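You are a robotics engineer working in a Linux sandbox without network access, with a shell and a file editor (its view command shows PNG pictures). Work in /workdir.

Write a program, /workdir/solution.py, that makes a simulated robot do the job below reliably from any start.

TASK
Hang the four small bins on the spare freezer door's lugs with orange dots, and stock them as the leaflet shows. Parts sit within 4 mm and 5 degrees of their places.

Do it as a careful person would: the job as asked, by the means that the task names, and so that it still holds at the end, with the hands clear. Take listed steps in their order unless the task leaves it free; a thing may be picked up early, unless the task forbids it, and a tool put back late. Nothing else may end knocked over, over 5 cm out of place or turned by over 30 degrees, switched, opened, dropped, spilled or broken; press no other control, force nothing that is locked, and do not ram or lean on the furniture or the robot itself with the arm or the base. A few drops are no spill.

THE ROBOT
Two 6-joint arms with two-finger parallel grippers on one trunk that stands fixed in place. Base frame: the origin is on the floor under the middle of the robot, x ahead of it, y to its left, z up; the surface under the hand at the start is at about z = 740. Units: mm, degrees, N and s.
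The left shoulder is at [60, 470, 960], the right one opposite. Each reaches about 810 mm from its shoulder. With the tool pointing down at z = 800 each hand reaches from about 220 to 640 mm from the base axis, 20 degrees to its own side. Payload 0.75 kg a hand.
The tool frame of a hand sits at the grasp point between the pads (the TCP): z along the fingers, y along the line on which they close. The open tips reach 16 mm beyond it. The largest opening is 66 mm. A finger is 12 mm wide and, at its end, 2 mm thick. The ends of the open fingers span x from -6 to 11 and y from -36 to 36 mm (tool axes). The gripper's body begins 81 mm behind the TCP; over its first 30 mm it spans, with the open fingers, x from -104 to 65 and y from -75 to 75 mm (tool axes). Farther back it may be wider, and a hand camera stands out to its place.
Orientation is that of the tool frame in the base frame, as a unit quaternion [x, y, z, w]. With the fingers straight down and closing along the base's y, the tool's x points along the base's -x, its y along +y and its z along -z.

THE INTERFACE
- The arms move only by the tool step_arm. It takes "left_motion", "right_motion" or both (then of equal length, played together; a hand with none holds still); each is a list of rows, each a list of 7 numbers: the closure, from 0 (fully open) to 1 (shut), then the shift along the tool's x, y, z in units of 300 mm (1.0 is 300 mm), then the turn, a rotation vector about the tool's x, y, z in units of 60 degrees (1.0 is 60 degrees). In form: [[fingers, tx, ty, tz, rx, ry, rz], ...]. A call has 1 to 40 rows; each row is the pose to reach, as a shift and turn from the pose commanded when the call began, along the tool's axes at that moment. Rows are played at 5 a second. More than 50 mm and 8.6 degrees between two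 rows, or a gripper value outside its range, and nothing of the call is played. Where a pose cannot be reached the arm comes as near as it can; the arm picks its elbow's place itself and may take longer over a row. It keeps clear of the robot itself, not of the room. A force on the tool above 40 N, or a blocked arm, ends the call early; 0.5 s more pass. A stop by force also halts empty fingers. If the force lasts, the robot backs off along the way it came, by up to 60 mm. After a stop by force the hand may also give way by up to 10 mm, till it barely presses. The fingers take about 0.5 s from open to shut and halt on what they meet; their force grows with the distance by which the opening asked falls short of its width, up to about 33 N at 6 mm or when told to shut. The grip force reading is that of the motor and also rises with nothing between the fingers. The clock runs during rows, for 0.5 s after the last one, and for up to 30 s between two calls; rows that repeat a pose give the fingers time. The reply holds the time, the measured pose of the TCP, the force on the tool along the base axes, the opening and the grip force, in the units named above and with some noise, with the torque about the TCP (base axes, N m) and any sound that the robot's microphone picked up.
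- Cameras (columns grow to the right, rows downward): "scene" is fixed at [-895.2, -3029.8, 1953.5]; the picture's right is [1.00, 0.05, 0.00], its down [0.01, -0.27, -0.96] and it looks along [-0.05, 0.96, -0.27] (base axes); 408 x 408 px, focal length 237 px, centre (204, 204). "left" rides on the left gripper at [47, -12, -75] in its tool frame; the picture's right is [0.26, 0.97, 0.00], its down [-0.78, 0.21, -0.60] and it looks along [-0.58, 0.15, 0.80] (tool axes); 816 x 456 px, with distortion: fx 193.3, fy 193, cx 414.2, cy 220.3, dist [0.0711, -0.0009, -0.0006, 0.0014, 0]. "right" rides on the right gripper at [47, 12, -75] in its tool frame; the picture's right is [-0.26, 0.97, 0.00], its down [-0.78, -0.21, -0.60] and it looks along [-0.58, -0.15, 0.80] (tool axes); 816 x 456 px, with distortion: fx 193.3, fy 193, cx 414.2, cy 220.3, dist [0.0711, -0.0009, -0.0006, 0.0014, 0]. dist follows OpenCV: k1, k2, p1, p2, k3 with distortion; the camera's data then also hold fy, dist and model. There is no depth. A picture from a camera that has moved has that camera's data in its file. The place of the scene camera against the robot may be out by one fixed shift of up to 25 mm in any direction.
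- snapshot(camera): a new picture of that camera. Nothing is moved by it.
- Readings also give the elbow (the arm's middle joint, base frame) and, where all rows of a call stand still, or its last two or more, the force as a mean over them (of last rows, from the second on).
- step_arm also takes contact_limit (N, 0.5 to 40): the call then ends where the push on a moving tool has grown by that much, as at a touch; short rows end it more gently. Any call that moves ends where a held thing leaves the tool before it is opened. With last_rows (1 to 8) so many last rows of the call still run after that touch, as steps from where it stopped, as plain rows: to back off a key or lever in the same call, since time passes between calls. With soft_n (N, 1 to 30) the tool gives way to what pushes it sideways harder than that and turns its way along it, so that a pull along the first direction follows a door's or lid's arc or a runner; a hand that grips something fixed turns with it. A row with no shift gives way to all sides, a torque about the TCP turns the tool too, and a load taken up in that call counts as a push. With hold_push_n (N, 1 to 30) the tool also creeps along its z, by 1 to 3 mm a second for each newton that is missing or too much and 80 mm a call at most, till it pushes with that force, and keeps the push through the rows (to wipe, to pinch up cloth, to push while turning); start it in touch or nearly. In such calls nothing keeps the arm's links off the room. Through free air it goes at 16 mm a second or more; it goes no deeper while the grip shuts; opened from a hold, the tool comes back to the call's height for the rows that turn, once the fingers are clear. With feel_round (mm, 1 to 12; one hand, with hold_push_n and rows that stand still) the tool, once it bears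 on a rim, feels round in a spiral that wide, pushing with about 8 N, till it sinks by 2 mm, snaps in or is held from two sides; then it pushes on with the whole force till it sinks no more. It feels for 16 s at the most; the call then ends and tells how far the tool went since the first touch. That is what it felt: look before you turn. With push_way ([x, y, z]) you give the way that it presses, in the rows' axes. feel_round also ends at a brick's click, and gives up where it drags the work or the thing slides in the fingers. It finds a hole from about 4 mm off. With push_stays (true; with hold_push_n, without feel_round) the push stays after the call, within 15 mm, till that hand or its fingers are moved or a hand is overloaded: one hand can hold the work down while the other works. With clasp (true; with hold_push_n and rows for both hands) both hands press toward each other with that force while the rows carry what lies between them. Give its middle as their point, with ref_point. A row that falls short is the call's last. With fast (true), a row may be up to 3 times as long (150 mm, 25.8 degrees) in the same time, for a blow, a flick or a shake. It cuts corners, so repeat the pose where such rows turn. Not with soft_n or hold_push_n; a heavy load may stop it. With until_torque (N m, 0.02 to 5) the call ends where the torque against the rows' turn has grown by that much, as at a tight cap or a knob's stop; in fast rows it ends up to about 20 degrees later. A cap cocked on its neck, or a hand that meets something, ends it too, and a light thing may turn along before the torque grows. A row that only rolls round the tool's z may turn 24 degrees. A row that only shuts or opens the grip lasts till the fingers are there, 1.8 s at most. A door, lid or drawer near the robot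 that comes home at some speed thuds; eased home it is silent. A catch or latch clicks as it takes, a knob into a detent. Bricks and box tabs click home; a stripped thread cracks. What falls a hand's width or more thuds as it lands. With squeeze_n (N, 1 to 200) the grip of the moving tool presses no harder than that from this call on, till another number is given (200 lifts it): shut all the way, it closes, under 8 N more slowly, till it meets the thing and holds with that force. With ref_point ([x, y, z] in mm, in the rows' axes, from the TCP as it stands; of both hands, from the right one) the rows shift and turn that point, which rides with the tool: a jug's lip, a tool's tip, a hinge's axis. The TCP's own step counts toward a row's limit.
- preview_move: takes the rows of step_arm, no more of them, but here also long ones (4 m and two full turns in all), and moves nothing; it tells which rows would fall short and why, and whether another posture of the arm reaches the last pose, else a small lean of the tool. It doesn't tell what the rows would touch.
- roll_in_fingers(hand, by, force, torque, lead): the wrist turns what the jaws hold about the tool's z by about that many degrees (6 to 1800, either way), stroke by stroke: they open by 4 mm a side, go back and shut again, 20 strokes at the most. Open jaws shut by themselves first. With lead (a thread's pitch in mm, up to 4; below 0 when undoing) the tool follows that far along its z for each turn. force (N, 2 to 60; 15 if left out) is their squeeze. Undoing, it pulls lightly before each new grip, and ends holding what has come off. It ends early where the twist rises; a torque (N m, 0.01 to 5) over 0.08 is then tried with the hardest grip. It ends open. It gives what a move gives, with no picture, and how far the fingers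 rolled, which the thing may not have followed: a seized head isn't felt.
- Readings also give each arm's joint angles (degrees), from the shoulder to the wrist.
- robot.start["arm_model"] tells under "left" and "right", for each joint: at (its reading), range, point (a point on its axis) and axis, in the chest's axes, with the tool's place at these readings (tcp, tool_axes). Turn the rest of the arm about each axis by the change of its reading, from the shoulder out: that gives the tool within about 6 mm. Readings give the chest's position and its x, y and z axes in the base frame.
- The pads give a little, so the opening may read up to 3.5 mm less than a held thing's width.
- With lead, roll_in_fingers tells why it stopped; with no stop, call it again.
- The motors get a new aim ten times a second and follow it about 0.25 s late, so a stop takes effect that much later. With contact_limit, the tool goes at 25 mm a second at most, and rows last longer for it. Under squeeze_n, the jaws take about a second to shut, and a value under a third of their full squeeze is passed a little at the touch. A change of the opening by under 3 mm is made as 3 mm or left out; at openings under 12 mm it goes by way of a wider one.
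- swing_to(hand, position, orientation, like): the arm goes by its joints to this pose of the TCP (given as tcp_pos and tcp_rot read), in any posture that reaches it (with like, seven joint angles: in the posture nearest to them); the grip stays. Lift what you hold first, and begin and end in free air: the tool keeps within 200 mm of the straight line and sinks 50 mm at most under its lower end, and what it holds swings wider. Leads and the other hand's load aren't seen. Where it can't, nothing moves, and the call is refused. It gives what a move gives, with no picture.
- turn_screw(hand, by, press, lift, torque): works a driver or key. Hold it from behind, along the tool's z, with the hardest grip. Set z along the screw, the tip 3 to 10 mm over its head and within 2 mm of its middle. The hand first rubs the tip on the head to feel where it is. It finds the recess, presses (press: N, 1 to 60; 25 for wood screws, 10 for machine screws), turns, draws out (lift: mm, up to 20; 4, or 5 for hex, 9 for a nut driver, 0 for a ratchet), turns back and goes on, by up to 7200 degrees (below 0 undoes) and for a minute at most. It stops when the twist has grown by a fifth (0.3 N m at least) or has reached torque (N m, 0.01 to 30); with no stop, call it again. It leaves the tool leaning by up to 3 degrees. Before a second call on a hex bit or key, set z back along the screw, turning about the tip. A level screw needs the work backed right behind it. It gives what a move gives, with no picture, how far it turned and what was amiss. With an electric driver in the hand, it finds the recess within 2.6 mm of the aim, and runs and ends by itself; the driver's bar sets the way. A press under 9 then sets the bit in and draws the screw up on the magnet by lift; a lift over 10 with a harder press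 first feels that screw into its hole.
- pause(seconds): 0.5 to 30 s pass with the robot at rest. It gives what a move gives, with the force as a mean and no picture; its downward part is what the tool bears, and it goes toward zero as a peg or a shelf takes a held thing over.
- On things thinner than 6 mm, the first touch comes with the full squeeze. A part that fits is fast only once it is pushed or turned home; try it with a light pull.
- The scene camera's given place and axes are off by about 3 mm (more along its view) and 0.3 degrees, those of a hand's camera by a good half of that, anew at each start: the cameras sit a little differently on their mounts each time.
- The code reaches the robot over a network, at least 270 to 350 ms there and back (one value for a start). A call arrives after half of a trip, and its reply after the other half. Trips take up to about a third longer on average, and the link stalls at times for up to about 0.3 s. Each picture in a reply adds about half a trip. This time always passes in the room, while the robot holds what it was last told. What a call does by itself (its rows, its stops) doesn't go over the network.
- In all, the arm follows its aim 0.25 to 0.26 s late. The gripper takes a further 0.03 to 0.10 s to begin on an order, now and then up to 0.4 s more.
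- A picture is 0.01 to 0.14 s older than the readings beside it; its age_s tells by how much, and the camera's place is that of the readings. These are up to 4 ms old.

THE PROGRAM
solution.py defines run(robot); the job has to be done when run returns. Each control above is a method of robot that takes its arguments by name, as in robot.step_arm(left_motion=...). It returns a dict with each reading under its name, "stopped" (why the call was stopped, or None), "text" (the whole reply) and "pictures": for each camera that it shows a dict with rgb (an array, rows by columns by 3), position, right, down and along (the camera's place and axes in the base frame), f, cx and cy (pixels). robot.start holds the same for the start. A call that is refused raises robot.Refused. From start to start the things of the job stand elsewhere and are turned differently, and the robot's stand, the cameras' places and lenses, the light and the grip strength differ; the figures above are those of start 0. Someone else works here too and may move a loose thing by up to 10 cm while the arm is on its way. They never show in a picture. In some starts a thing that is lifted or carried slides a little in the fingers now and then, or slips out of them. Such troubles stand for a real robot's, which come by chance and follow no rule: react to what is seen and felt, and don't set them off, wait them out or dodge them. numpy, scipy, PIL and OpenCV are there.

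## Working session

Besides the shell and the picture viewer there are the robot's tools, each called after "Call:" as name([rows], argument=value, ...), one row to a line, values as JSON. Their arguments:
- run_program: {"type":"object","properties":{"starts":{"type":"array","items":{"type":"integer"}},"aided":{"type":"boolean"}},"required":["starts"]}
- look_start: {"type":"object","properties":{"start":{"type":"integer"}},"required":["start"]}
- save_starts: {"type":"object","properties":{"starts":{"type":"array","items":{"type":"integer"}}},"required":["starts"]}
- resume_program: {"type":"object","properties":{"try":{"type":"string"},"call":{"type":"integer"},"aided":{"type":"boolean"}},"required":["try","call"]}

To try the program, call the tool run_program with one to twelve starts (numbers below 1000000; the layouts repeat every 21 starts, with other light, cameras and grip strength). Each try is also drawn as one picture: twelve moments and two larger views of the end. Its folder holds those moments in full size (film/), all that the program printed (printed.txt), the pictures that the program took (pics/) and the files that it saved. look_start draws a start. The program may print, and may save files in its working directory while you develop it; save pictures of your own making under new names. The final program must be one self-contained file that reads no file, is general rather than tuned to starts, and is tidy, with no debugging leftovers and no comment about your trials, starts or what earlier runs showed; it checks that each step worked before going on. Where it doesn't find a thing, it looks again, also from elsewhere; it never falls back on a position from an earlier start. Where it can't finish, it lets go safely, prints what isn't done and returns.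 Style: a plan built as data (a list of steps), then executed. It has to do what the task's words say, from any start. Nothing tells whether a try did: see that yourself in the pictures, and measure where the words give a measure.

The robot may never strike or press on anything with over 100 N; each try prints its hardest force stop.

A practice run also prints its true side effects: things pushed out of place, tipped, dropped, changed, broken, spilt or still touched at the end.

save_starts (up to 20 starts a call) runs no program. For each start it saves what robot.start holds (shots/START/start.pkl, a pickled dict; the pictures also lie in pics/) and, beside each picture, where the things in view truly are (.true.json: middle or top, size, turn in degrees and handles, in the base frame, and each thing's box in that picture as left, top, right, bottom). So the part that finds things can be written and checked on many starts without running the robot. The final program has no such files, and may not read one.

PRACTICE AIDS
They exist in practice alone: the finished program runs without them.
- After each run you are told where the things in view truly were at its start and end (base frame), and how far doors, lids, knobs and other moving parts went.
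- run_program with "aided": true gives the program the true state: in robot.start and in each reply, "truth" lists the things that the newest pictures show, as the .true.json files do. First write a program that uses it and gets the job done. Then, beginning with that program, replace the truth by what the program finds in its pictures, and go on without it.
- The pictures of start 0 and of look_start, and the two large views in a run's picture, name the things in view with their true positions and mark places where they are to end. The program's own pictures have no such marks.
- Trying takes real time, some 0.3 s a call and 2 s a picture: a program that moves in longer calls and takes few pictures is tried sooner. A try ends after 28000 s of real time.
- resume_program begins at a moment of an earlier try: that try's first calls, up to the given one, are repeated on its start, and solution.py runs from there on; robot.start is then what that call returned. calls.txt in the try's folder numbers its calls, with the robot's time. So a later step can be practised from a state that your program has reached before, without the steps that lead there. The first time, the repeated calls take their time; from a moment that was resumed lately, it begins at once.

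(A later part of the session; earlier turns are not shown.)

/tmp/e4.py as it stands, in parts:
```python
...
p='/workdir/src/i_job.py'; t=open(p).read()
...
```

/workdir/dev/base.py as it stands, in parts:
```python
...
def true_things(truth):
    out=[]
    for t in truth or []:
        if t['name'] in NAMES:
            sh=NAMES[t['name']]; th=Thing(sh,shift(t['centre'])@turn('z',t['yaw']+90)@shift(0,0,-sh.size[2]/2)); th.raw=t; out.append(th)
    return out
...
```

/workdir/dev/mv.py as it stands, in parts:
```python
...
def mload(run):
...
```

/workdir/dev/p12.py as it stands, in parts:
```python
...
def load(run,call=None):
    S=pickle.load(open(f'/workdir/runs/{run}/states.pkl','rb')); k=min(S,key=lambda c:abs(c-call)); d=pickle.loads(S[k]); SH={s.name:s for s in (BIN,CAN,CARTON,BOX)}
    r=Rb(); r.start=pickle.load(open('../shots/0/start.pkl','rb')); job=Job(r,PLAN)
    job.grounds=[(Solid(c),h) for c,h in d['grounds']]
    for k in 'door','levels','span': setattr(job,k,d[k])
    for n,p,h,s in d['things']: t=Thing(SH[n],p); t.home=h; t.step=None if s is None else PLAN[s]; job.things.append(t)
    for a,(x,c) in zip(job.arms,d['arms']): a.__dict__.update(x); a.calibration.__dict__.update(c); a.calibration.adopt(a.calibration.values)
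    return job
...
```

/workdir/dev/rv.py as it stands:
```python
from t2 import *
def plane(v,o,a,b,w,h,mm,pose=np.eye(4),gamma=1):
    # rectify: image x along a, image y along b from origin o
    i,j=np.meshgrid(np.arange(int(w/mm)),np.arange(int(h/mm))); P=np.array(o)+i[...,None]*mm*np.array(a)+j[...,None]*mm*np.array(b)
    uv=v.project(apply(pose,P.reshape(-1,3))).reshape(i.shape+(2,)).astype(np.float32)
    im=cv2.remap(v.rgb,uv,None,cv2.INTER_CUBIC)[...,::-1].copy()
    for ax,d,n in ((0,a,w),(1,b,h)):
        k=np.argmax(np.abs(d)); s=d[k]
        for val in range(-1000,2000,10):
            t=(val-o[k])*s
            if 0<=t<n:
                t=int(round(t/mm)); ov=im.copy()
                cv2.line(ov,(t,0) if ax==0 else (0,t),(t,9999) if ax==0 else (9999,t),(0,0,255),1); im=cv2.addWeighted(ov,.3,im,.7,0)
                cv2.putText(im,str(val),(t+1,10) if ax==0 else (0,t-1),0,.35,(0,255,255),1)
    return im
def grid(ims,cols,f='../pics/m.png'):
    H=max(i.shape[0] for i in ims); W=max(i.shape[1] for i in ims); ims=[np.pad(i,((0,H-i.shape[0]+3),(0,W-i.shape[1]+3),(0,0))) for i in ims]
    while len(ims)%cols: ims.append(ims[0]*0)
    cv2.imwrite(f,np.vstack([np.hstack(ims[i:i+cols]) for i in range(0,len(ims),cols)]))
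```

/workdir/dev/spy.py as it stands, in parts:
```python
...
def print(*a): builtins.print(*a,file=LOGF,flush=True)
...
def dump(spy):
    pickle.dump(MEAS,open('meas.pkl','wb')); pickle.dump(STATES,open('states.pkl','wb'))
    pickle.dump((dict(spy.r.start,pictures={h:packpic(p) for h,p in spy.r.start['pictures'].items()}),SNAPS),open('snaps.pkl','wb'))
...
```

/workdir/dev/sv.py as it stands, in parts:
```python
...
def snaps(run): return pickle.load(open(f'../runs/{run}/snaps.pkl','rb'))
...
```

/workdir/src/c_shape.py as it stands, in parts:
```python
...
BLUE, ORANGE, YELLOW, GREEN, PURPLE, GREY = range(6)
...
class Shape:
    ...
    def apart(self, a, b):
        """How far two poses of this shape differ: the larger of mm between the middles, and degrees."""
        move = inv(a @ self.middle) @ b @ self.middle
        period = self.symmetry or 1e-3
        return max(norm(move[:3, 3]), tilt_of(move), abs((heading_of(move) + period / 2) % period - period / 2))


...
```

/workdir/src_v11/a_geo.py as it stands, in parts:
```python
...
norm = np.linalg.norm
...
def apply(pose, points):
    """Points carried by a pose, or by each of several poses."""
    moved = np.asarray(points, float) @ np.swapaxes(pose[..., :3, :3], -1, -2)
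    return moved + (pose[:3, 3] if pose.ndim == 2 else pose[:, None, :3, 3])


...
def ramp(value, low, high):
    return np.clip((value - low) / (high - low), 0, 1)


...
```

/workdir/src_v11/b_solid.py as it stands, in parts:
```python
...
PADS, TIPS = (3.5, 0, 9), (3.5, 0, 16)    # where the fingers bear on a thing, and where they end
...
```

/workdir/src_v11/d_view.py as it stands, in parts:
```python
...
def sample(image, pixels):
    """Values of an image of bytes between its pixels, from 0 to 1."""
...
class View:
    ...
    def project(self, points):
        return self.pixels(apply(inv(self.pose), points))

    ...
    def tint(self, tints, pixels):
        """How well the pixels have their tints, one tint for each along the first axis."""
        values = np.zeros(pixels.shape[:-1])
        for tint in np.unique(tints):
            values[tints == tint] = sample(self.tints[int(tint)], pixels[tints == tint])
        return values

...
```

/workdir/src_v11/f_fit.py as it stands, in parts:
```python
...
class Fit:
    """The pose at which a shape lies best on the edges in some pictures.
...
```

```bash
cd /workdir/dev; cat spy.py; cat full.py base.py; cat q8.py
```

```text
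import traceback,builtins
LOGF=open('log.txt','w')
def print(*a): builtins.print(*a,file=LOGF,flush=True)
LIMIT=3000; PEEK=True; MEAS=[]; SNAPS=[]
class Spy:
    def __init__(s,r): s.r=r; s.start=r.start; s.Refused=r.Refused; s.truth=r.start.get('truth'); s.t=0; s.n=0; s.pic=None; s.prev=None
    job=None; told=set()
    def watch(s,truth):
        if not s.job or not truth or not s.job.things: return
        held=[a.held for a in s.job.arms if a.held]
        for t in true_things(truth):
            c=np.array(t.raw['centre'])+GAUGE; ds=[norm(apply(u.pose,u.shape.middle[:3,3])-c) for u in s.job.things if u.shape is t.shape]+[norm(apply(a.tool@a.hold,a.held.shape.middle[:3,3])-c) for a in s.job.arms if a.held]
            if ds and min(ds)>9 and s.job.door is not None and (key:=tuple(c//3)) not in s.told and not s.told.add(key): print('   WATCH',s.n,t.shape.name,c-GAUGE,t.raw['yaw'],t.raw['tilt'],f'{min(ds):.0f}')
    def __getattr__(s,k):
        f=getattr(s.r,k)
        def call(**kw):
            if s.t>LIMIT: raise TimeoutError
            x=f(**kw); s.t=x.get('t',s.t); s.n+=1
            if k=='snapshot': s.truth=x.get('truth'); s.pic=x['pictures'][kw['camera']]; SNAPS.append(dict(n=s.n,hand=kw['camera'],pic=packpic(s.pic),truth=s.truth,reply={a:b for a,b in x.items() if a not in('pictures','truth')},prev=s.prev))
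            else: s.prev={a:b for a,b in x.items() if a not in('pictures','truth')}
            if k=='snapshot': s.watch(x.get('truth'))
            if x.get('stopped'): print('   STOP',k,x['stopped'])
            snd=[l for l in x.get('text','').split('\n') if not l.startswith(('t:','left_','right_','chest','taken','left joints allow','right joints allow'))]
            if snd: print('   TEXT',s.n,snd)
            return x
        return call
GAUGE=np.zeros(3)
def terr(truth,thing):
    ts=[t for t in true_things(truth) if t.shape is thing.shape]
    if not ts: return None,'unseen'
    m=apply(thing.pose,thing.shape.middle[:3,3])-GAUGE; t=min(ts,key=lambda t:norm(np.array(t.raw['centre'])-m)); r=t.raw
    sym=thing.shape.symmetry; dy=((heading_of(thing.pose)-r['yaw']-90+sym/2)%sym-sym/2) if sym else 0
    return t,f"true{np.array(r['centre'],float)} yaw{(r['yaw']+180)%180-90:.0f} tilt{r['tilt']}/{r['foot_top_z'][1]-r['foot_top_z'][0]-thing.shape.size[2]:.0f} err{m-r['centre']} dyaw{dy:.1f} tilt{tilt_of(thing.pose):.1f}"
def caldict(a): return {k:v for k,v in a.calibration.__dict__.items() if k!='placed'}
def packpic(p): return dict(p,rgb=cv2.imencode('.png',p['rgb'])[1])
def instrument(spy):
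    f0=Fit.__init__; FITS=[]
    def finit(self,*a,**k): f0(self,*a,**k); FITS[:]=FITS[-1:]+[self]
    Fit.__init__=finit
    m0=Job.measure
    def measure(self,arm,thing,spread,*a,**k):
        import sys
        tag=sys._getframe(1+(sys._getframe(1).f_code.co_name=='glance')).f_code.co_name+('-nb' if 'least' in k else ''); guess=arm.tool@arm.hold if thing is arm.held else thing.pose; fit=None
        try:
            r=m0(self,arm,thing,spread,*a,**k); fit=[f for f in FITS if f.pose is thing.pose][0]; return r
        finally:
            print(f' {spy.n} {tag}',terr(spy.truth,thing)[1],f'e{fit.edges:.2f} c{fit.colour:.2f} n{fit.seen:.0f}' if fit else 'FAILED',f'op{arm.opening}',f'd{r:.1f}' if fit else '')
            MEAS.append(dict(n=spy.n,tag=tag,hand=arm.hand,opening=arm.opening,pic=SNAPS[-1]['pic'],truth=spy.truth,shape=thing.shape.name,guess=guess,pose=thing.pose,held=thing is arm.held,spread=spread,cal=caldict(arm),door=self.door,others=[(t.shape.name,t.pose) for t in self.things if t is not thing]))
    Job.measure=measure
    s0=Arm.settle
    def settle(self,goal,*a,**k):
        n=spy.n; r=s0(self,goal,*a,**k)
        if spy.n-n>2 or r>1.5: print(f'   settle {spy.n-n} tries miss {r:.1f}',self.tool[:3,3]-goal[:3,3],'bias',self.bias)
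        return r
    Arm.settle=settle
    t0=Arm.route
    def route(self,goal,solids,margin):
        t=time.time(); p=t0(self,goal,solids,margin)
        if p is None or margin<24 or time.time()-t>2: print(f'   route m{margin}',None if p is None else len(p),f'{time.time()-t:.1f}s')
        return p
    Arm.route=route
    p0=Job.pick
    def pick(self,m,*a,**k):
        g=m.grasp.pose; print(f'  move {m.arm.hand} v{m.value:.1f} from{(m.pose[:3,3]-GAUGE)[:2].round()} hd{heading_of(m.pose):.0f} tcp{g[:3,3].round()} z{g[:3,2].round(2)} x{g[:3,0].round(1)}'); return p0(self,m,*a,**k)
    Job.pick=pick
    n0=Job.find
    def find(self,views):
        dd=[x['centre'] for s in SNAPS for x in s['truth'] or [] if x['name']=='spare freezer door']
        if dd and not GAUGE.any(): GAUGE[:]=self.door[:3,3]-[dd[0][0]-59,dd[0][1],740]; print('gauge',GAUGE,'door',dd[0],'levels',self.levels.tolist())
        t=time.time(); n0(self,views); print(' find',len(views),'views',len(self.things),f'things {time.time()-t:.0f}s')
        seen={tuple(x['centre']):x for s in SNAPS[-len(views):] for x in s['truth'] or [] if x['name'] in NAMES}
        for th in self.things:
            if not th.step:
                u,txt=terr(list(seen.values()),th)
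                if u is None or th.shape.apart(th.pose,shift(GAUGE)@u.pose)>2: print('   ',th.shape.name,txt)
    Job.find=find
    g0=Arm.grip
    def grip(self,opening,*a,**k):
        import sys
        th=self.held; pk=PEEK and th and th.step and th.shape is not BIN and sys._getframe(1).f_code.co_name=='let_go'
        def show(tag): sn=spy.snapshot(camera=self.hand); u=Thing(th.shape,self.tool@self.hold); print('   ',tag,terr(sn['truth'],u)[1],f'j3 {self.joints[2]:.0f}')
        if pk: show('down')
        g0(self,opening,*a,**k)
        if pk: show('open')
    Arm.grip=grip
    q0=Job.perform
    def perform(self,step):
        n=spy.n
        if self.error(step)[0]>=9: print('#',step.words,f't{spy.t:.0f} call{spy.n}')
        q0(self,step)
        if spy.n>n: STATES[spy.n]=freeze(self)
    Job.perform=perform
    j0=Job.__init__
    def init(self,*a): j0(self,*a); spy.job=self
    Job.__init__=init
STATES={}
def freeze(job):
    return pickle.dumps(dict(gauge=GAUGE,door=job.door,levels=job.levels,span=job.span,grounds=[(g.corners,h) for g,h in job.grounds],things=[(t.shape.name,t.pose,t.home,PLAN.index(t.step) if t.step else None) for t in job.things],
      arms=[({k:v for k,v in a.__dict__.items() if k in('joints','opening','closure','command','bias','drag','read_tool')},caldict(a)) for a in job.arms]))
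def thaw(spy,run,call):
    d=pickle.loads(pickle.load(open(f'/workdir/runs/{run}/states.pkl','rb'))[call]); SH={s.name:s for s in (BIN,CAN,CARTON,BOX)}
    spy.start=dict(pickle.load(open('/workdir/shots/0/start.pkl','rb'))); job=Job(spy,PLAN); spy.n=call; GAUGE[:]=d['gauge']
    job.grounds=[(Solid(c),h) for c,h in d.get('grounds',[])]
    for k in 'door','levels','span': setattr(job,k,d[k])
    for n,p,h,s in d['things']: t=Thing(SH[n],p); t.home=h; t.step=None if s is None else PLAN[s]; job.things.append(t)
    for a,(x,c) in zip(job.arms,d['arms']): a.__dict__.update(x); a.calibration.__dict__.update(c); a.calibration.adopt(a.calibration.values)
    if not job.grounds:
        th=job.things; job.things=[Thing(t.shape,t.home) for t in th]
        st=pickle.load(open(f'/workdir/runs/{run}/snaps.pkl','rb'))[0]; job.things=true_things(st['truth'])
        for t in job.things: t.pose=shift(GAUGE)@t.pose
        job.note_grounds(); job.things=th
    job.sure=True; return job
def dump(spy):
    pickle.dump(MEAS,open('meas.pkl','wb')); pickle.dump(STATES,open('states.pkl','wb'))
    pickle.dump((dict(spy.r.start,pictures={h:packpic(p) for h,p in spy.r.start['pictures'].items()}),SNAPS),open('snaps.pkl','wb'))
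def known_job(robot):
    spy=Spy(robot); instrument(spy); job=Job(spy,PLAN); arms,job.door,s=known(spy); job.arms=list(arms.values()); spy.job=job; job.levels=np.array([[0,4],[1,5]])
    job.things=true_things(robot.start['truth']); ys=np.concatenate([apply(t.pose,t.shape.skin)[:,1] for t in job.things]); job.span=ys.min(),ys.max(); job.sure=True; job.note_grounds()
    return spy,job
_e0=Arm.easiest
_d0=Arm.draw
def _draw(self,move,press,pull):
    a=apply(self.tool,TIPS); n=self.robot.n; _d0(self,move,press,pull); print('   draw',move,f'press{press:.0f} calls{self.robot.n-n} made',apply(self.tool,TIPS)-a)
Arm.draw=_draw
def _easy(self,runs,costs,solids,opening,least):
    import sys
    r=_e0(self,runs,costs,solids,opening,least)
    if opening==0 and r[1] is not None: print('  shove',self.hand,f'v{r[0]:.1f} cost{costs[r[1]]:.1f} z',runs[r[1],0,:3,2].round(2),'x',runs[r[1],0,:3,0].round(1),'stroke',runs[r[1],1,:3,3]-runs[r[1],0,:3,3])
    return r
Arm.easiest=_easy
real_run=run
def run(robot):
    spy=Spy(robot); instrument(spy)
    try: real_run(spy)
    except Exception: builtins.print(traceback.format_exc()[-300:]); print(traceback.format_exc())
    print('end t',spy.t,'door',None if spy.job.door is None else spy.job.door[:3,3],spy.job.levels.tolist(),[round(spy.job.error(s)[0],1) for s in PLAN]); dump(spy)
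import pickle,time
np.set_printoptions(suppress=True,precision=1,linewidth=170)
def known(robot):
    arms={h:Arm(robot,h) for h in ('left','right')}
    for s in (0,2,3,6,10,12,15,19):
        st,cv=pickle.load(open('/workdir/dev/calv.pkl','rb'))[s]
        if np.allclose(st,robot.start['left_tcp_pos'],atol=1.0):
            for h,a in arms.items(): a.calibration.adopt(cv[h][0]); a.calibration.white=cv[h][1]
            return arms,shift(626,166 if s==10 else 116,740),s
    raise SystemExit('unknown start')
NAMES={'small door bin':BIN,'peach nectar can':CAN,'lemon ice carton':CARTON,'freeze pop box':BOX}
def true_things(truth):
    out=[]
    for t in truth or []:
        if t['name'] in NAMES:
            sh=NAMES[t['name']]; th=Thing(sh,shift(t['centre'])@turn('z',t['yaw']+90)@shift(0,0,-sh.size[2]/2)); th.raw=t; out.append(th)
    return out
def peek(robot,a,shape,near,tag=''):
    sn=robot.snapshot(camera=a.hand); LOG.append((tag,a.hand,a.opening,sn['pictures'][a.hand],sn['truth']))
    ts=[t for t in true_things(sn['truth']) if t.shape is shape]
    if not ts: print(tag,'unseen'); return None
    t=min(ts,key=lambda t:norm(t.pose[:3,3]-near[:3,3])); r=t.raw
    print(tag,r['centre'],r['yaw'],r['tilt'],{k:v for k,v in r.items() if k not in('name','centre','yaw','tilt','size','foot_top_z')},'want',apply(near,shape.middle[:3,3]),'open',a.opening); return t
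LOG=[]
def cocked(shape,al,be,off,flip,extra=8):
    d,w,H=shape.size; h=d*np.tan(np.radians(al))+extra; op=d*np.cos(np.radians(al))+h*np.sin(np.radians(al))
    R=turn('y',180-al)@turn('x',be)@turn('z',flip); c=turn('y',-al)[:3,0]
    return shift(np.array([-d/2,off,H-h])+c*op/2-16*R[:3,2])@R,op
DOOR=DOOR_BODY+DOOR_PARTS
from mv import *
import f_fit, multiprocessing as mp
class Fit2:
    def __init__(self, shape, guess, views, spread, solids=(), pivot=None, bloom=0.7):
        start = guess @ shape.middle if pivot is None else pivot
        spread, state, local = np.r_[spread, bloom], np.zeros(7), inv(start) @ guess
        for scale in 1, 0.8, 0.6, 0.4, 0.25, 0.15, 0.08, 0.04, 0, 0:
            pivot = start @ twist(state[:6])
            firmness, pull = np.diag(spread ** -2), -state / spread ** 2
            agreed = self.seen = 0.0
            for view in views:
                rates, blur, offsets, likely, weights = edges_near(
                    shape, pivot @ local, pivot, view, solids, scale * spread[:6])
                rates, offsets = np.c_[rates, np.ones(len(rates))], offsets - state[6]
                shares = likely * np.exp(-0.5 * (offsets / blur[:, None]) ** 2)
                total = shares.sum(axis=1)
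                trust = 0.3 * weights / (total + 0.15) / blur ** 2
                firmness = firmness + rates.T @ (rates * (trust * total)[:, None])
                pull = pull + rates.T @ (trust * (shares * offsets).sum(axis=1))
                agreed += weights @ (likely * (abs(offsets) < 1.2)).sum(axis=1).clip(max=0.3) / 0.3
                self.seen += weights.sum()
            state = state + np.linalg.solve(firmness, pull)
        self.pose = start @ twist(state[:6]) @ local; self.bloom=state[6]
        self.doubt = np.sqrt(np.diag(inv(firmness)))
        self.edges = agreed / (self.seen + 3)
def one(run):
    out=[]
    M=mload(run)
    for m in M:
        if m['true'] is None or m['tag'] in('inspect',): continue
        sh=m['sh']; g=m['door'][:3,3]-[626,166 if run.endswith('start10') else 116,740]
        shape=sh.gripped if m['held'] else sh
        pivot=None
        if m['held']:
            pivot=m['guess'].copy(); pivot[:3,3]=apply(m['view'].tool,PADS)
        spread=np.multiply(m['spread'],[1]*5+[bool(sh.symmetry) or 0.01])
        t=np.array(m['true'].raw['centre'],float)+g
        if norm(apply(m['guess'],sh.middle[:3,3])-t)>12: continue
        row=dict(run=run,n=m['n'],tag=m['tag'],shape=sh.name,held=m['held'],eg=apply(m['guess'],sh.middle[:3,3])-t,eye=apply(inv(m['guess']),m['view'].pose[:3,3]))
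        for b in (1e-3,0.3,0.7):
            f=Fit2(shape,m['guess'],[m['view']],spread,m['screens'],pivot,b)
            row[b]=(apply(f.pose,sh.middle[:3,3])-t,f.edges,f.bloom,f.doubt)
        out.append(row)
    return out
if __name__=='__main__':
    runs=[f'045_start{s}' for s in (0,2,3,12)]+[f'044_start{s}' for s in range(11,17)]
    with mp.Pool(4) as p: R=sum(p.map(one,runs),[])
    pickle.dump(R,open('q8.pkl','wb'))
```

```bash
cd /workdir/dev; export PYTHONPATH=$PYTHONPATH:../src; python3 mv.py 047_start24 493 496 501 511 520 541; nproc; free -g
```

```text
2
               total        used        free      shared  buff/cache   available
Mem:               3           0           3           0           0           3
Swap:              0           0           0
```

View /workdir/pics/m.png

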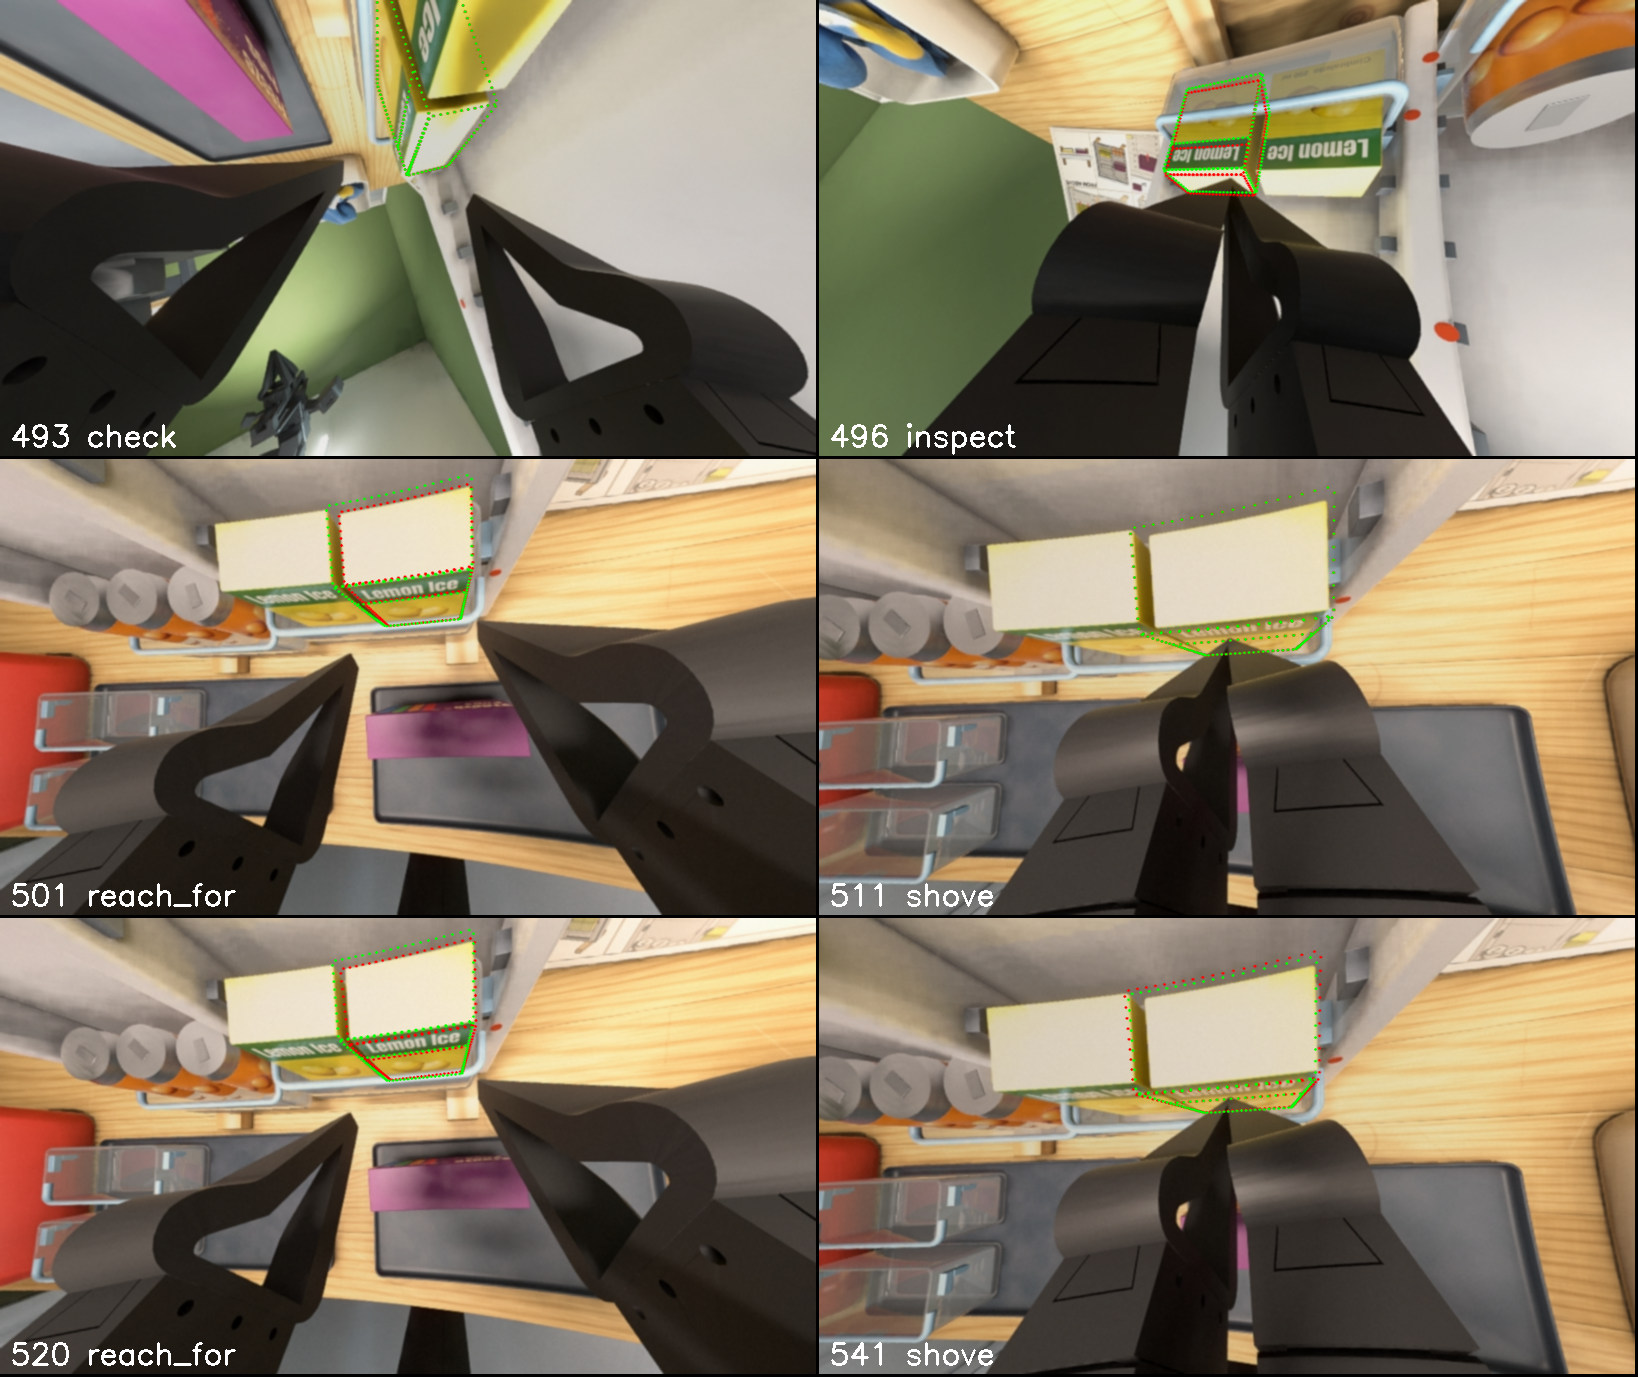

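```bash
cd /workdir/dev; export PYTHONPATH=$PYTHONPATH:../src; cat > r1.py <<'E'
from mv import *
import glob
for run in sorted(glob.glob('../runs/047*')):
    run=run.split('/')[-1]
    st,S=pickle.load(open(f'../runs/{run}/snaps.pkl','rb'))
    for hand in 'left','right':
        ims=[cv2.imdecode(s['pic']['rgb'],1) for s in S if s['hand']==hand]
        mx=np.array([np.percentile(cv2.GaussianBlur(i,(0,0),1.5).reshape(-1,3),99.98,axis=0) for i in ims])
        print(run,hand,len(ims),'max',mx.max(axis=0),'med',np.median(mx,axis=0),'10%',np.percentile(mx,10,axis=0))
M=mload('047_start24')
for m in M:
    if m['n'] in (501,511,496):
        v=m['view']; p=v.project(apply(m['true'].pose,np.array([[0,0,92],[10,20,92],[-10,-20,92.]]))+m['door'][:3,3]-[626,116,740])
        print(m['n'],m['hand'],sample(v.image,p)*255,v.calibration.white,v.tint(np.array([YELLOW]*3),p))
E
python3 r1.py
```

```text
047_start21 left 136 max [255. 255. 255.] med [255. 255. 255.] 10% [254.  243.5 235. ]
047_start21 right 57 max [255. 255. 255.] med [255. 251. 239.] 10% [238.2 230.6 210.2]
047_start22 left 133 max [255. 255. 255.] med [255. 255. 254.] 10% [242. 237. 237.]
047_start22 right 35 max [255. 254. 255.] med [237. 238. 238.] 10% [222.6 220.2 217.2]
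047_start23 left 151 max [255. 255. 255.] med [255. 254. 249.] 10% [243. 237. 214.]
047_start23 right 55 max [255. 255. 255.] med [255. 252. 236.] 10% [247.  223.4 203.8]
047_start24 left 156 max [255. 255. 255.] med [255. 255. 251.] 10% [248.5 241.  232.3]
047_start24 right 93 max [255. 255. 245.] med [245. 225. 218.] 10% [233.  211.  197.4]
047_start25 left 151 max [255. 255. 255.] med [255. 255. 255.] 10% [253. 254. 247.]
047_start25 right 44 max [255. 255. 255.] med [255.  255.  254.5] 10% [244.3 240.6 233.3]
047_start26 left 117 max [255. 255. 255.] med [255. 255. 255.] 10% [243.6 245.8 232. ]
047_start26 right 51 max [255. 255. 255.] med [255. 255. 243.] 10% [247. 243. 217.]
047_start27 left 109 max [255. 255. 255.] med [253. 249. 249.] 10% [236.8 229.  210.6]
047_start27 right 43 max [255. 255. 255.] med [255. 255. 243.] 10% [248.  245.8 204. ]
047_start28 left 132 max [255. 255. 255.] med [250.5 250.5 253. ] 10% [230.1 226.1 236.6]
047_start28 right 46 max [255. 255. 255.] med [251.3 235.  229. ] 10% [236.  216.  200.5]
047_start29 left 144 max [255. 255. 255.] med [254.  253.5 251. ] 10% [240. 240. 236.]
047_start29 right 31 max [255. 255. 255.] med [242. 239. 234.] 10% [229. 228. 217.]
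047_start30 left 146 max [255. 255. 255.] med [255. 255. 255.] 10% [254.  244.5 243. ]
047_start30 right 27 max [255. 255. 255.] med [255. 255. 255.] 10% [255.  254.  245.4]
047_start31 left 143 max [255. 255. 255.] med [255. 255. 255.] 10% [255. 253. 250.]
047_start31 right 40 max [255. 255. 255.] med [255. 250. 234.] 10% [245.9 238.  214.7]
047_start38 left 151 max [255. 255. 255.] med [255. 255. 254.] 10% [252. 243. 239.]
047_start38 right 54 max [255. 255. 255.] med [254. 255. 254.] 10% [234.6 239.9 241. ]
496 left [[208. 201. 168.]
 [ 65.  53.  29.]
 [248. 246. 217.]] [221.9 214.3 203.6] [0.  0.  0.2]
501 right [[242. 231. 208.]
 [242. 229. 204.]
 [244. 233. 204.]] [221.5 202.2 186.4] [0. 0. 0.]
511 right [[233. 223. 201.]
 [233. 222. 197.]
 [236. 225. 198.]] [221.5 202.2 186.4] [0. 0. 0.]
```

```bash
cd /workdir/dev; export PYTHONPATH=$PYTHONPATH:../src; cat > r2.py <<'E'
from mv import *
import glob, multiprocessing as mp, f_fit
def tints(self,mode):
        planes = np.array(cv2.split(self.image), np.float32)
        glare = ramp(planes, 240, 250)
        top=np.percentile(planes[:,::2,::2].reshape(3,-1),99.9,axis=1)[:,None,None]
        if mode=='B': glare=ramp(planes/np.maximum(top,210),0.92,0.97)
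        if mode=='D': glare=ramp(planes/np.maximum(top,210),0.87,0.95)
        planes /= self.calibration.white[:, None, None]
        if mode=='C': glare=np.maximum(glare,ramp(planes,0.98,1.08))
        light = planes.max(axis=0) + 0.06
        red, green, blue = planes / light
        tints = {
            BLUE: np.maximum(ramp(np.minimum(green, blue) - red, 0.06, 0.13) * ramp(light, 0.2, 0.35)
                             * ramp(blue - green, -0.06, 0), 0.5 * glare[1] * glare[2]),
            ORANGE: ramp(red - green, 0.2, 0.3) * ramp(green - blue, 0.1, 0.2),
            YELLOW: np.maximum(ramp(2 * green - red - blue, 0.22, 0.4) * ramp(green - red, 0.12, 0.05),
                               0.5 * glare[0] * glare[1]),
            GREEN: ramp(green - red, 0, 0.12) * ramp(green - blue, 0.1, 0.2),
            PURPLE: ramp(np.minimum(red, blue) - green, 0.1, 0.22),
            GREY: ramp(abs(red - green) + abs(green - blue), 0.35, 0.2)}
        return [(255 * tints[tint]).astype(np.uint8) for tint in sorted(tints)]
def gauge(run):
    for l in open(f'../runs/{run}/log.txt'):
        if l.startswith('gauge'): return np.array(l.split('[')[1].split(']')[0].split(),float)
def cases(run,shapes):
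    M=mload(run); g=gauge(run)
    for m in M:
        ts=[t for t in true_things(m['truth']) if t.shape is m['sh']]
        if not ts or m['sh'].name not in shapes or m['tag']=='inspect': continue
        sh=m['sh']; mid=apply(m['guess'],sh.middle[:3,3])
        t=min((np.array(t.raw['centre'],float)+g for t in ts),key=lambda c:norm(c-mid))
        if norm(mid-t)>12: continue
        m['t']=t; m['pivot']=None
        if m['held']: m['pivot']=m['guess'].copy(); m['pivot'][:3,3]=apply(m['view'].tool,PADS)
        m['spr']=np.multiply(m['spread'],[1]*5+[bool(sh.symmetry) or 0.01]); m['shp']=sh.gripped if m['held'] else sh
        yield m
def meas(m):
    fit=Fit(m['shp'],m['guess'],[m['view']],m['spr'],m['screens'],m['pivot'])
    if fit.edges<0.6 or m['sh'].apart(m['guess'],fit.pose)>3:
        w=Fit(m['shp'],m['guess'],[m['view']],2.5*m['spr'],m['screens'],m['pivot'])
        fit=w if w.edges>fit.edges+0.06 else fit
    return fit
def one(run):
    out=[]
    for m in cases(run,sys.argv[1].split(',')):
        row=dict(run=run,n=m['n'],tag=m['tag'],shape=m['sh'].name,held=m['held'],door=m['t'][0]>590 and m['t'][2]>850)
        for mode in MODES:
            m['view'].__dict__['tints']=tints(m['view'],mode); f=meas(m)
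            row[mode]=np.r_[apply(f.pose,m['sh'].middle[:3,3])-m['t'],f.edges]
        m['view']=None
        out.append(row)
    return out
MODES='ABCD'
def report(R,MODES):
    for sh in sorted({r['shape'] for r in R}):
        for held,door in (0,0),(0,1),(1,0),(1,1):
            S=[r for r in R if r['shape']==sh and r['held']==held and r['door']==door]
            if not S: continue
            for mode in MODES:
                E=np.array([r[mode] for r in S]); e=norm(E[:,:3],axis=1)
                print(sh,'held' if held else 'free','door' if door else 'table',mode,len(S),'mean',np.round(E[:,:3].mean(0),2).tolist(),'sd',np.round(E[:,:3].std(0),2).tolist(),'>3:',(e>3).sum(),'>5:',(e>5).sum(),f'edges {E[:,3].mean():.2f} <.5:',(E[:,3]<.5).sum())
if __name__=='__main__':
    runs=[r.split('/')[-1] for r in sorted(glob.glob('../runs/04[67]*'))]
    with mp.Pool(2,maxtasksperchild=1) as p: R=sum(p.map(one,runs,1),[])
    pickle.dump(R,open('r2.pkl','wb')); report(R,MODES)
E
time OMP_NUM_THREADS=1 python3 r2.py carton,bin
```

```text
bin free table A 271 mean [0.12, 0.22, -0.32] sd [0.58, 0.71, 0.4] >3: 0 >5: 0 edges 0.78 <.5: 1
bin free table B 271 mean [0.12, 0.22, -0.32] sd [0.58, 0.72, 0.4] >3: 0 >5: 0 edges 0.79 <.5: 1
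bin free table C 271 mean [0.11, 0.22, -0.32] sd [0.59, 0.72, 0.42] >3: 0 >5: 0 edges 0.79 <.5: 1
bin free table D 271 mean [0.12, 0.22, -0.31] sd [0.58, 0.71, 0.4] >3: 0 >5: 0 edges 0.79 <.5: 1
bin free door A 58 mean [-0.11, 0.37, -0.82] sd [1.43, 1.01, 0.81] >3: 5 >5: 1 edges 0.74 <.5: 1
bin free door B 58 mean [-0.09, 0.38, -0.82] sd [1.42, 0.96, 0.8] >3: 6 >5: 1 edges 0.75 <.5: 0
bin free door C 58 mean [-0.08, 0.38, -0.83] sd [1.41, 0.99, 0.79] >3: 5 >5: 1 edges 0.76 <.5: 0
bin free door D 58 mean [-0.12, 0.4, -0.82] sd [1.41, 1.04, 0.81] >3: 6 >5: 1 edges 0.76 <.5: 0
bin held table A 241 mean [-0.07, 0.4, -0.2] sd [0.78, 0.86, 1.24] >3: 14 >5: 4 edges 0.74 <.5: 0
bin held table B 241 mean [-0.07, 0.4, -0.19] sd [0.78, 0.85, 1.24] >3: 14 >5: 3 edges 0.75 <.5: 0
bin held table C 241 mean [-0.09, 0.38, -0.22] sd [0.81, 0.86, 1.3] >3: 16 >5: 4 edges 0.75 <.5: 0
bin held table D 241 mean [-0.09, 0.37, -0.22] sd [0.8, 0.86, 1.29] >3: 17 >5: 4 edges 0.75 <.5: 0
bin held door A 55 mean [0.48, 0.7, 0.2] sd [1.4, 0.79, 1.12] >3: 3 >5: 1 edges 0.71 <.5: 2
bin held door B 55 mean [0.46, 0.69, 0.17] sd [1.46, 0.79, 1.14] >3: 3 >5: 1 edges 0.71 <.5: 1
bin held door C 55 mean [0.48, 0.69, 0.14] sd [1.37, 0.79, 1.12] >3: 3 >5: 1 edges 0.72 <.5: 0
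bin held door D 55 mean [0.46, 0.7, 0.18] sd [1.39, 0.79, 1.14] >3: 3 >5: 1 edges 0.72 <.5: 0
carton free table A 189 mean [-0.36, 0.22, 0.36] sd [0.59, 0.49, 0.29] >3: 0 >5: 0 edges 0.88 <.5: 0
carton free table B 189 mean [-0.36, 0.22, 0.36] sd [0.59, 0.48, 0.29] >3: 0 >5: 0 edges 0.89 <.5: 0
carton free table C 189 mean [-0.36, 0.22, 0.36] sd [0.59, 0.48, 0.29] >3: 0 >5: 0 edges 0.89 <.5: 0
carton free table D 189 mean [-0.36, 0.22, 0.36] sd [0.59, 0.48, 0.29] >3: 0 >5: 0 edges 0.89 <.5: 0
carton free door A 369 mean [0.08, 0.19, 0.39] sd [0.99, 0.59, 1.31] >3: 7 >5: 7 edges 0.75 <.5: 8
carton free door B 369 mean [0.1, 0.19, 0.35] sd [0.93, 0.58, 1.13] >3: 6 >5: 6 edges 0.75 <.5: 8
carton free door C 369 mean [0.09, 0.19, 0.29] sd [1.03, 0.6, 0.83] >3: 4 >5: 4 edges 0.76 <.5: 0
carton free door D 369 mean [0.07, 0.21, 0.33] sd [1.07, 0.61, 0.94] >3: 6 >5: 6 edges 0.76 <.5: 2
carton held table A 159 mean [-0.45, 0.15, 0.31] sd [0.69, 0.57, 0.5] >3: 0 >5: 0 edges 0.84 <.5: 0
carton held table B 159 mean [-0.45, 0.14, 0.31] sd [0.69, 0.57, 0.5] >3: 0 >5: 0 edges 0.84 <.5: 0
carton held table C 159 mean [-0.45, 0.14, 0.31] sd [0.7, 0.57, 0.49] >3: 0 >5: 0 edges 0.84 <.5: 0
carton held table D 159 mean [-0.45, 0.14, 0.31] sd [0.7, 0.57, 0.5] >3: 0 >5: 0 edges 0.84 <.5: 0
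carton held door A 138 mean [-0.12, -0.35, 0.45] sd [0.78, 0.92, 0.45] >3: 2 >5: 0 edges 0.83 <.5: 0
carton held door B 138 mean [-0.13, -0.37, 0.46] sd [0.77, 0.9, 0.45] >3: 2 >5: 0 edges 0.84 <.5: 0
carton held door C 138 mean [-0.12, -0.35, 0.45] sd [0.78, 0.9, 0.45] >3: 2 >5: 0 edges 0.85 <.5: 0
carton held door D 138 mean [-0.12, -0.36, 0.45] sd [0.77, 0.89, 0.45] >3: 2 >5: 0 edges 0.85 <.5: 0
real	2m15.570s
user	4m7.678s
sys	0m15.791s
```

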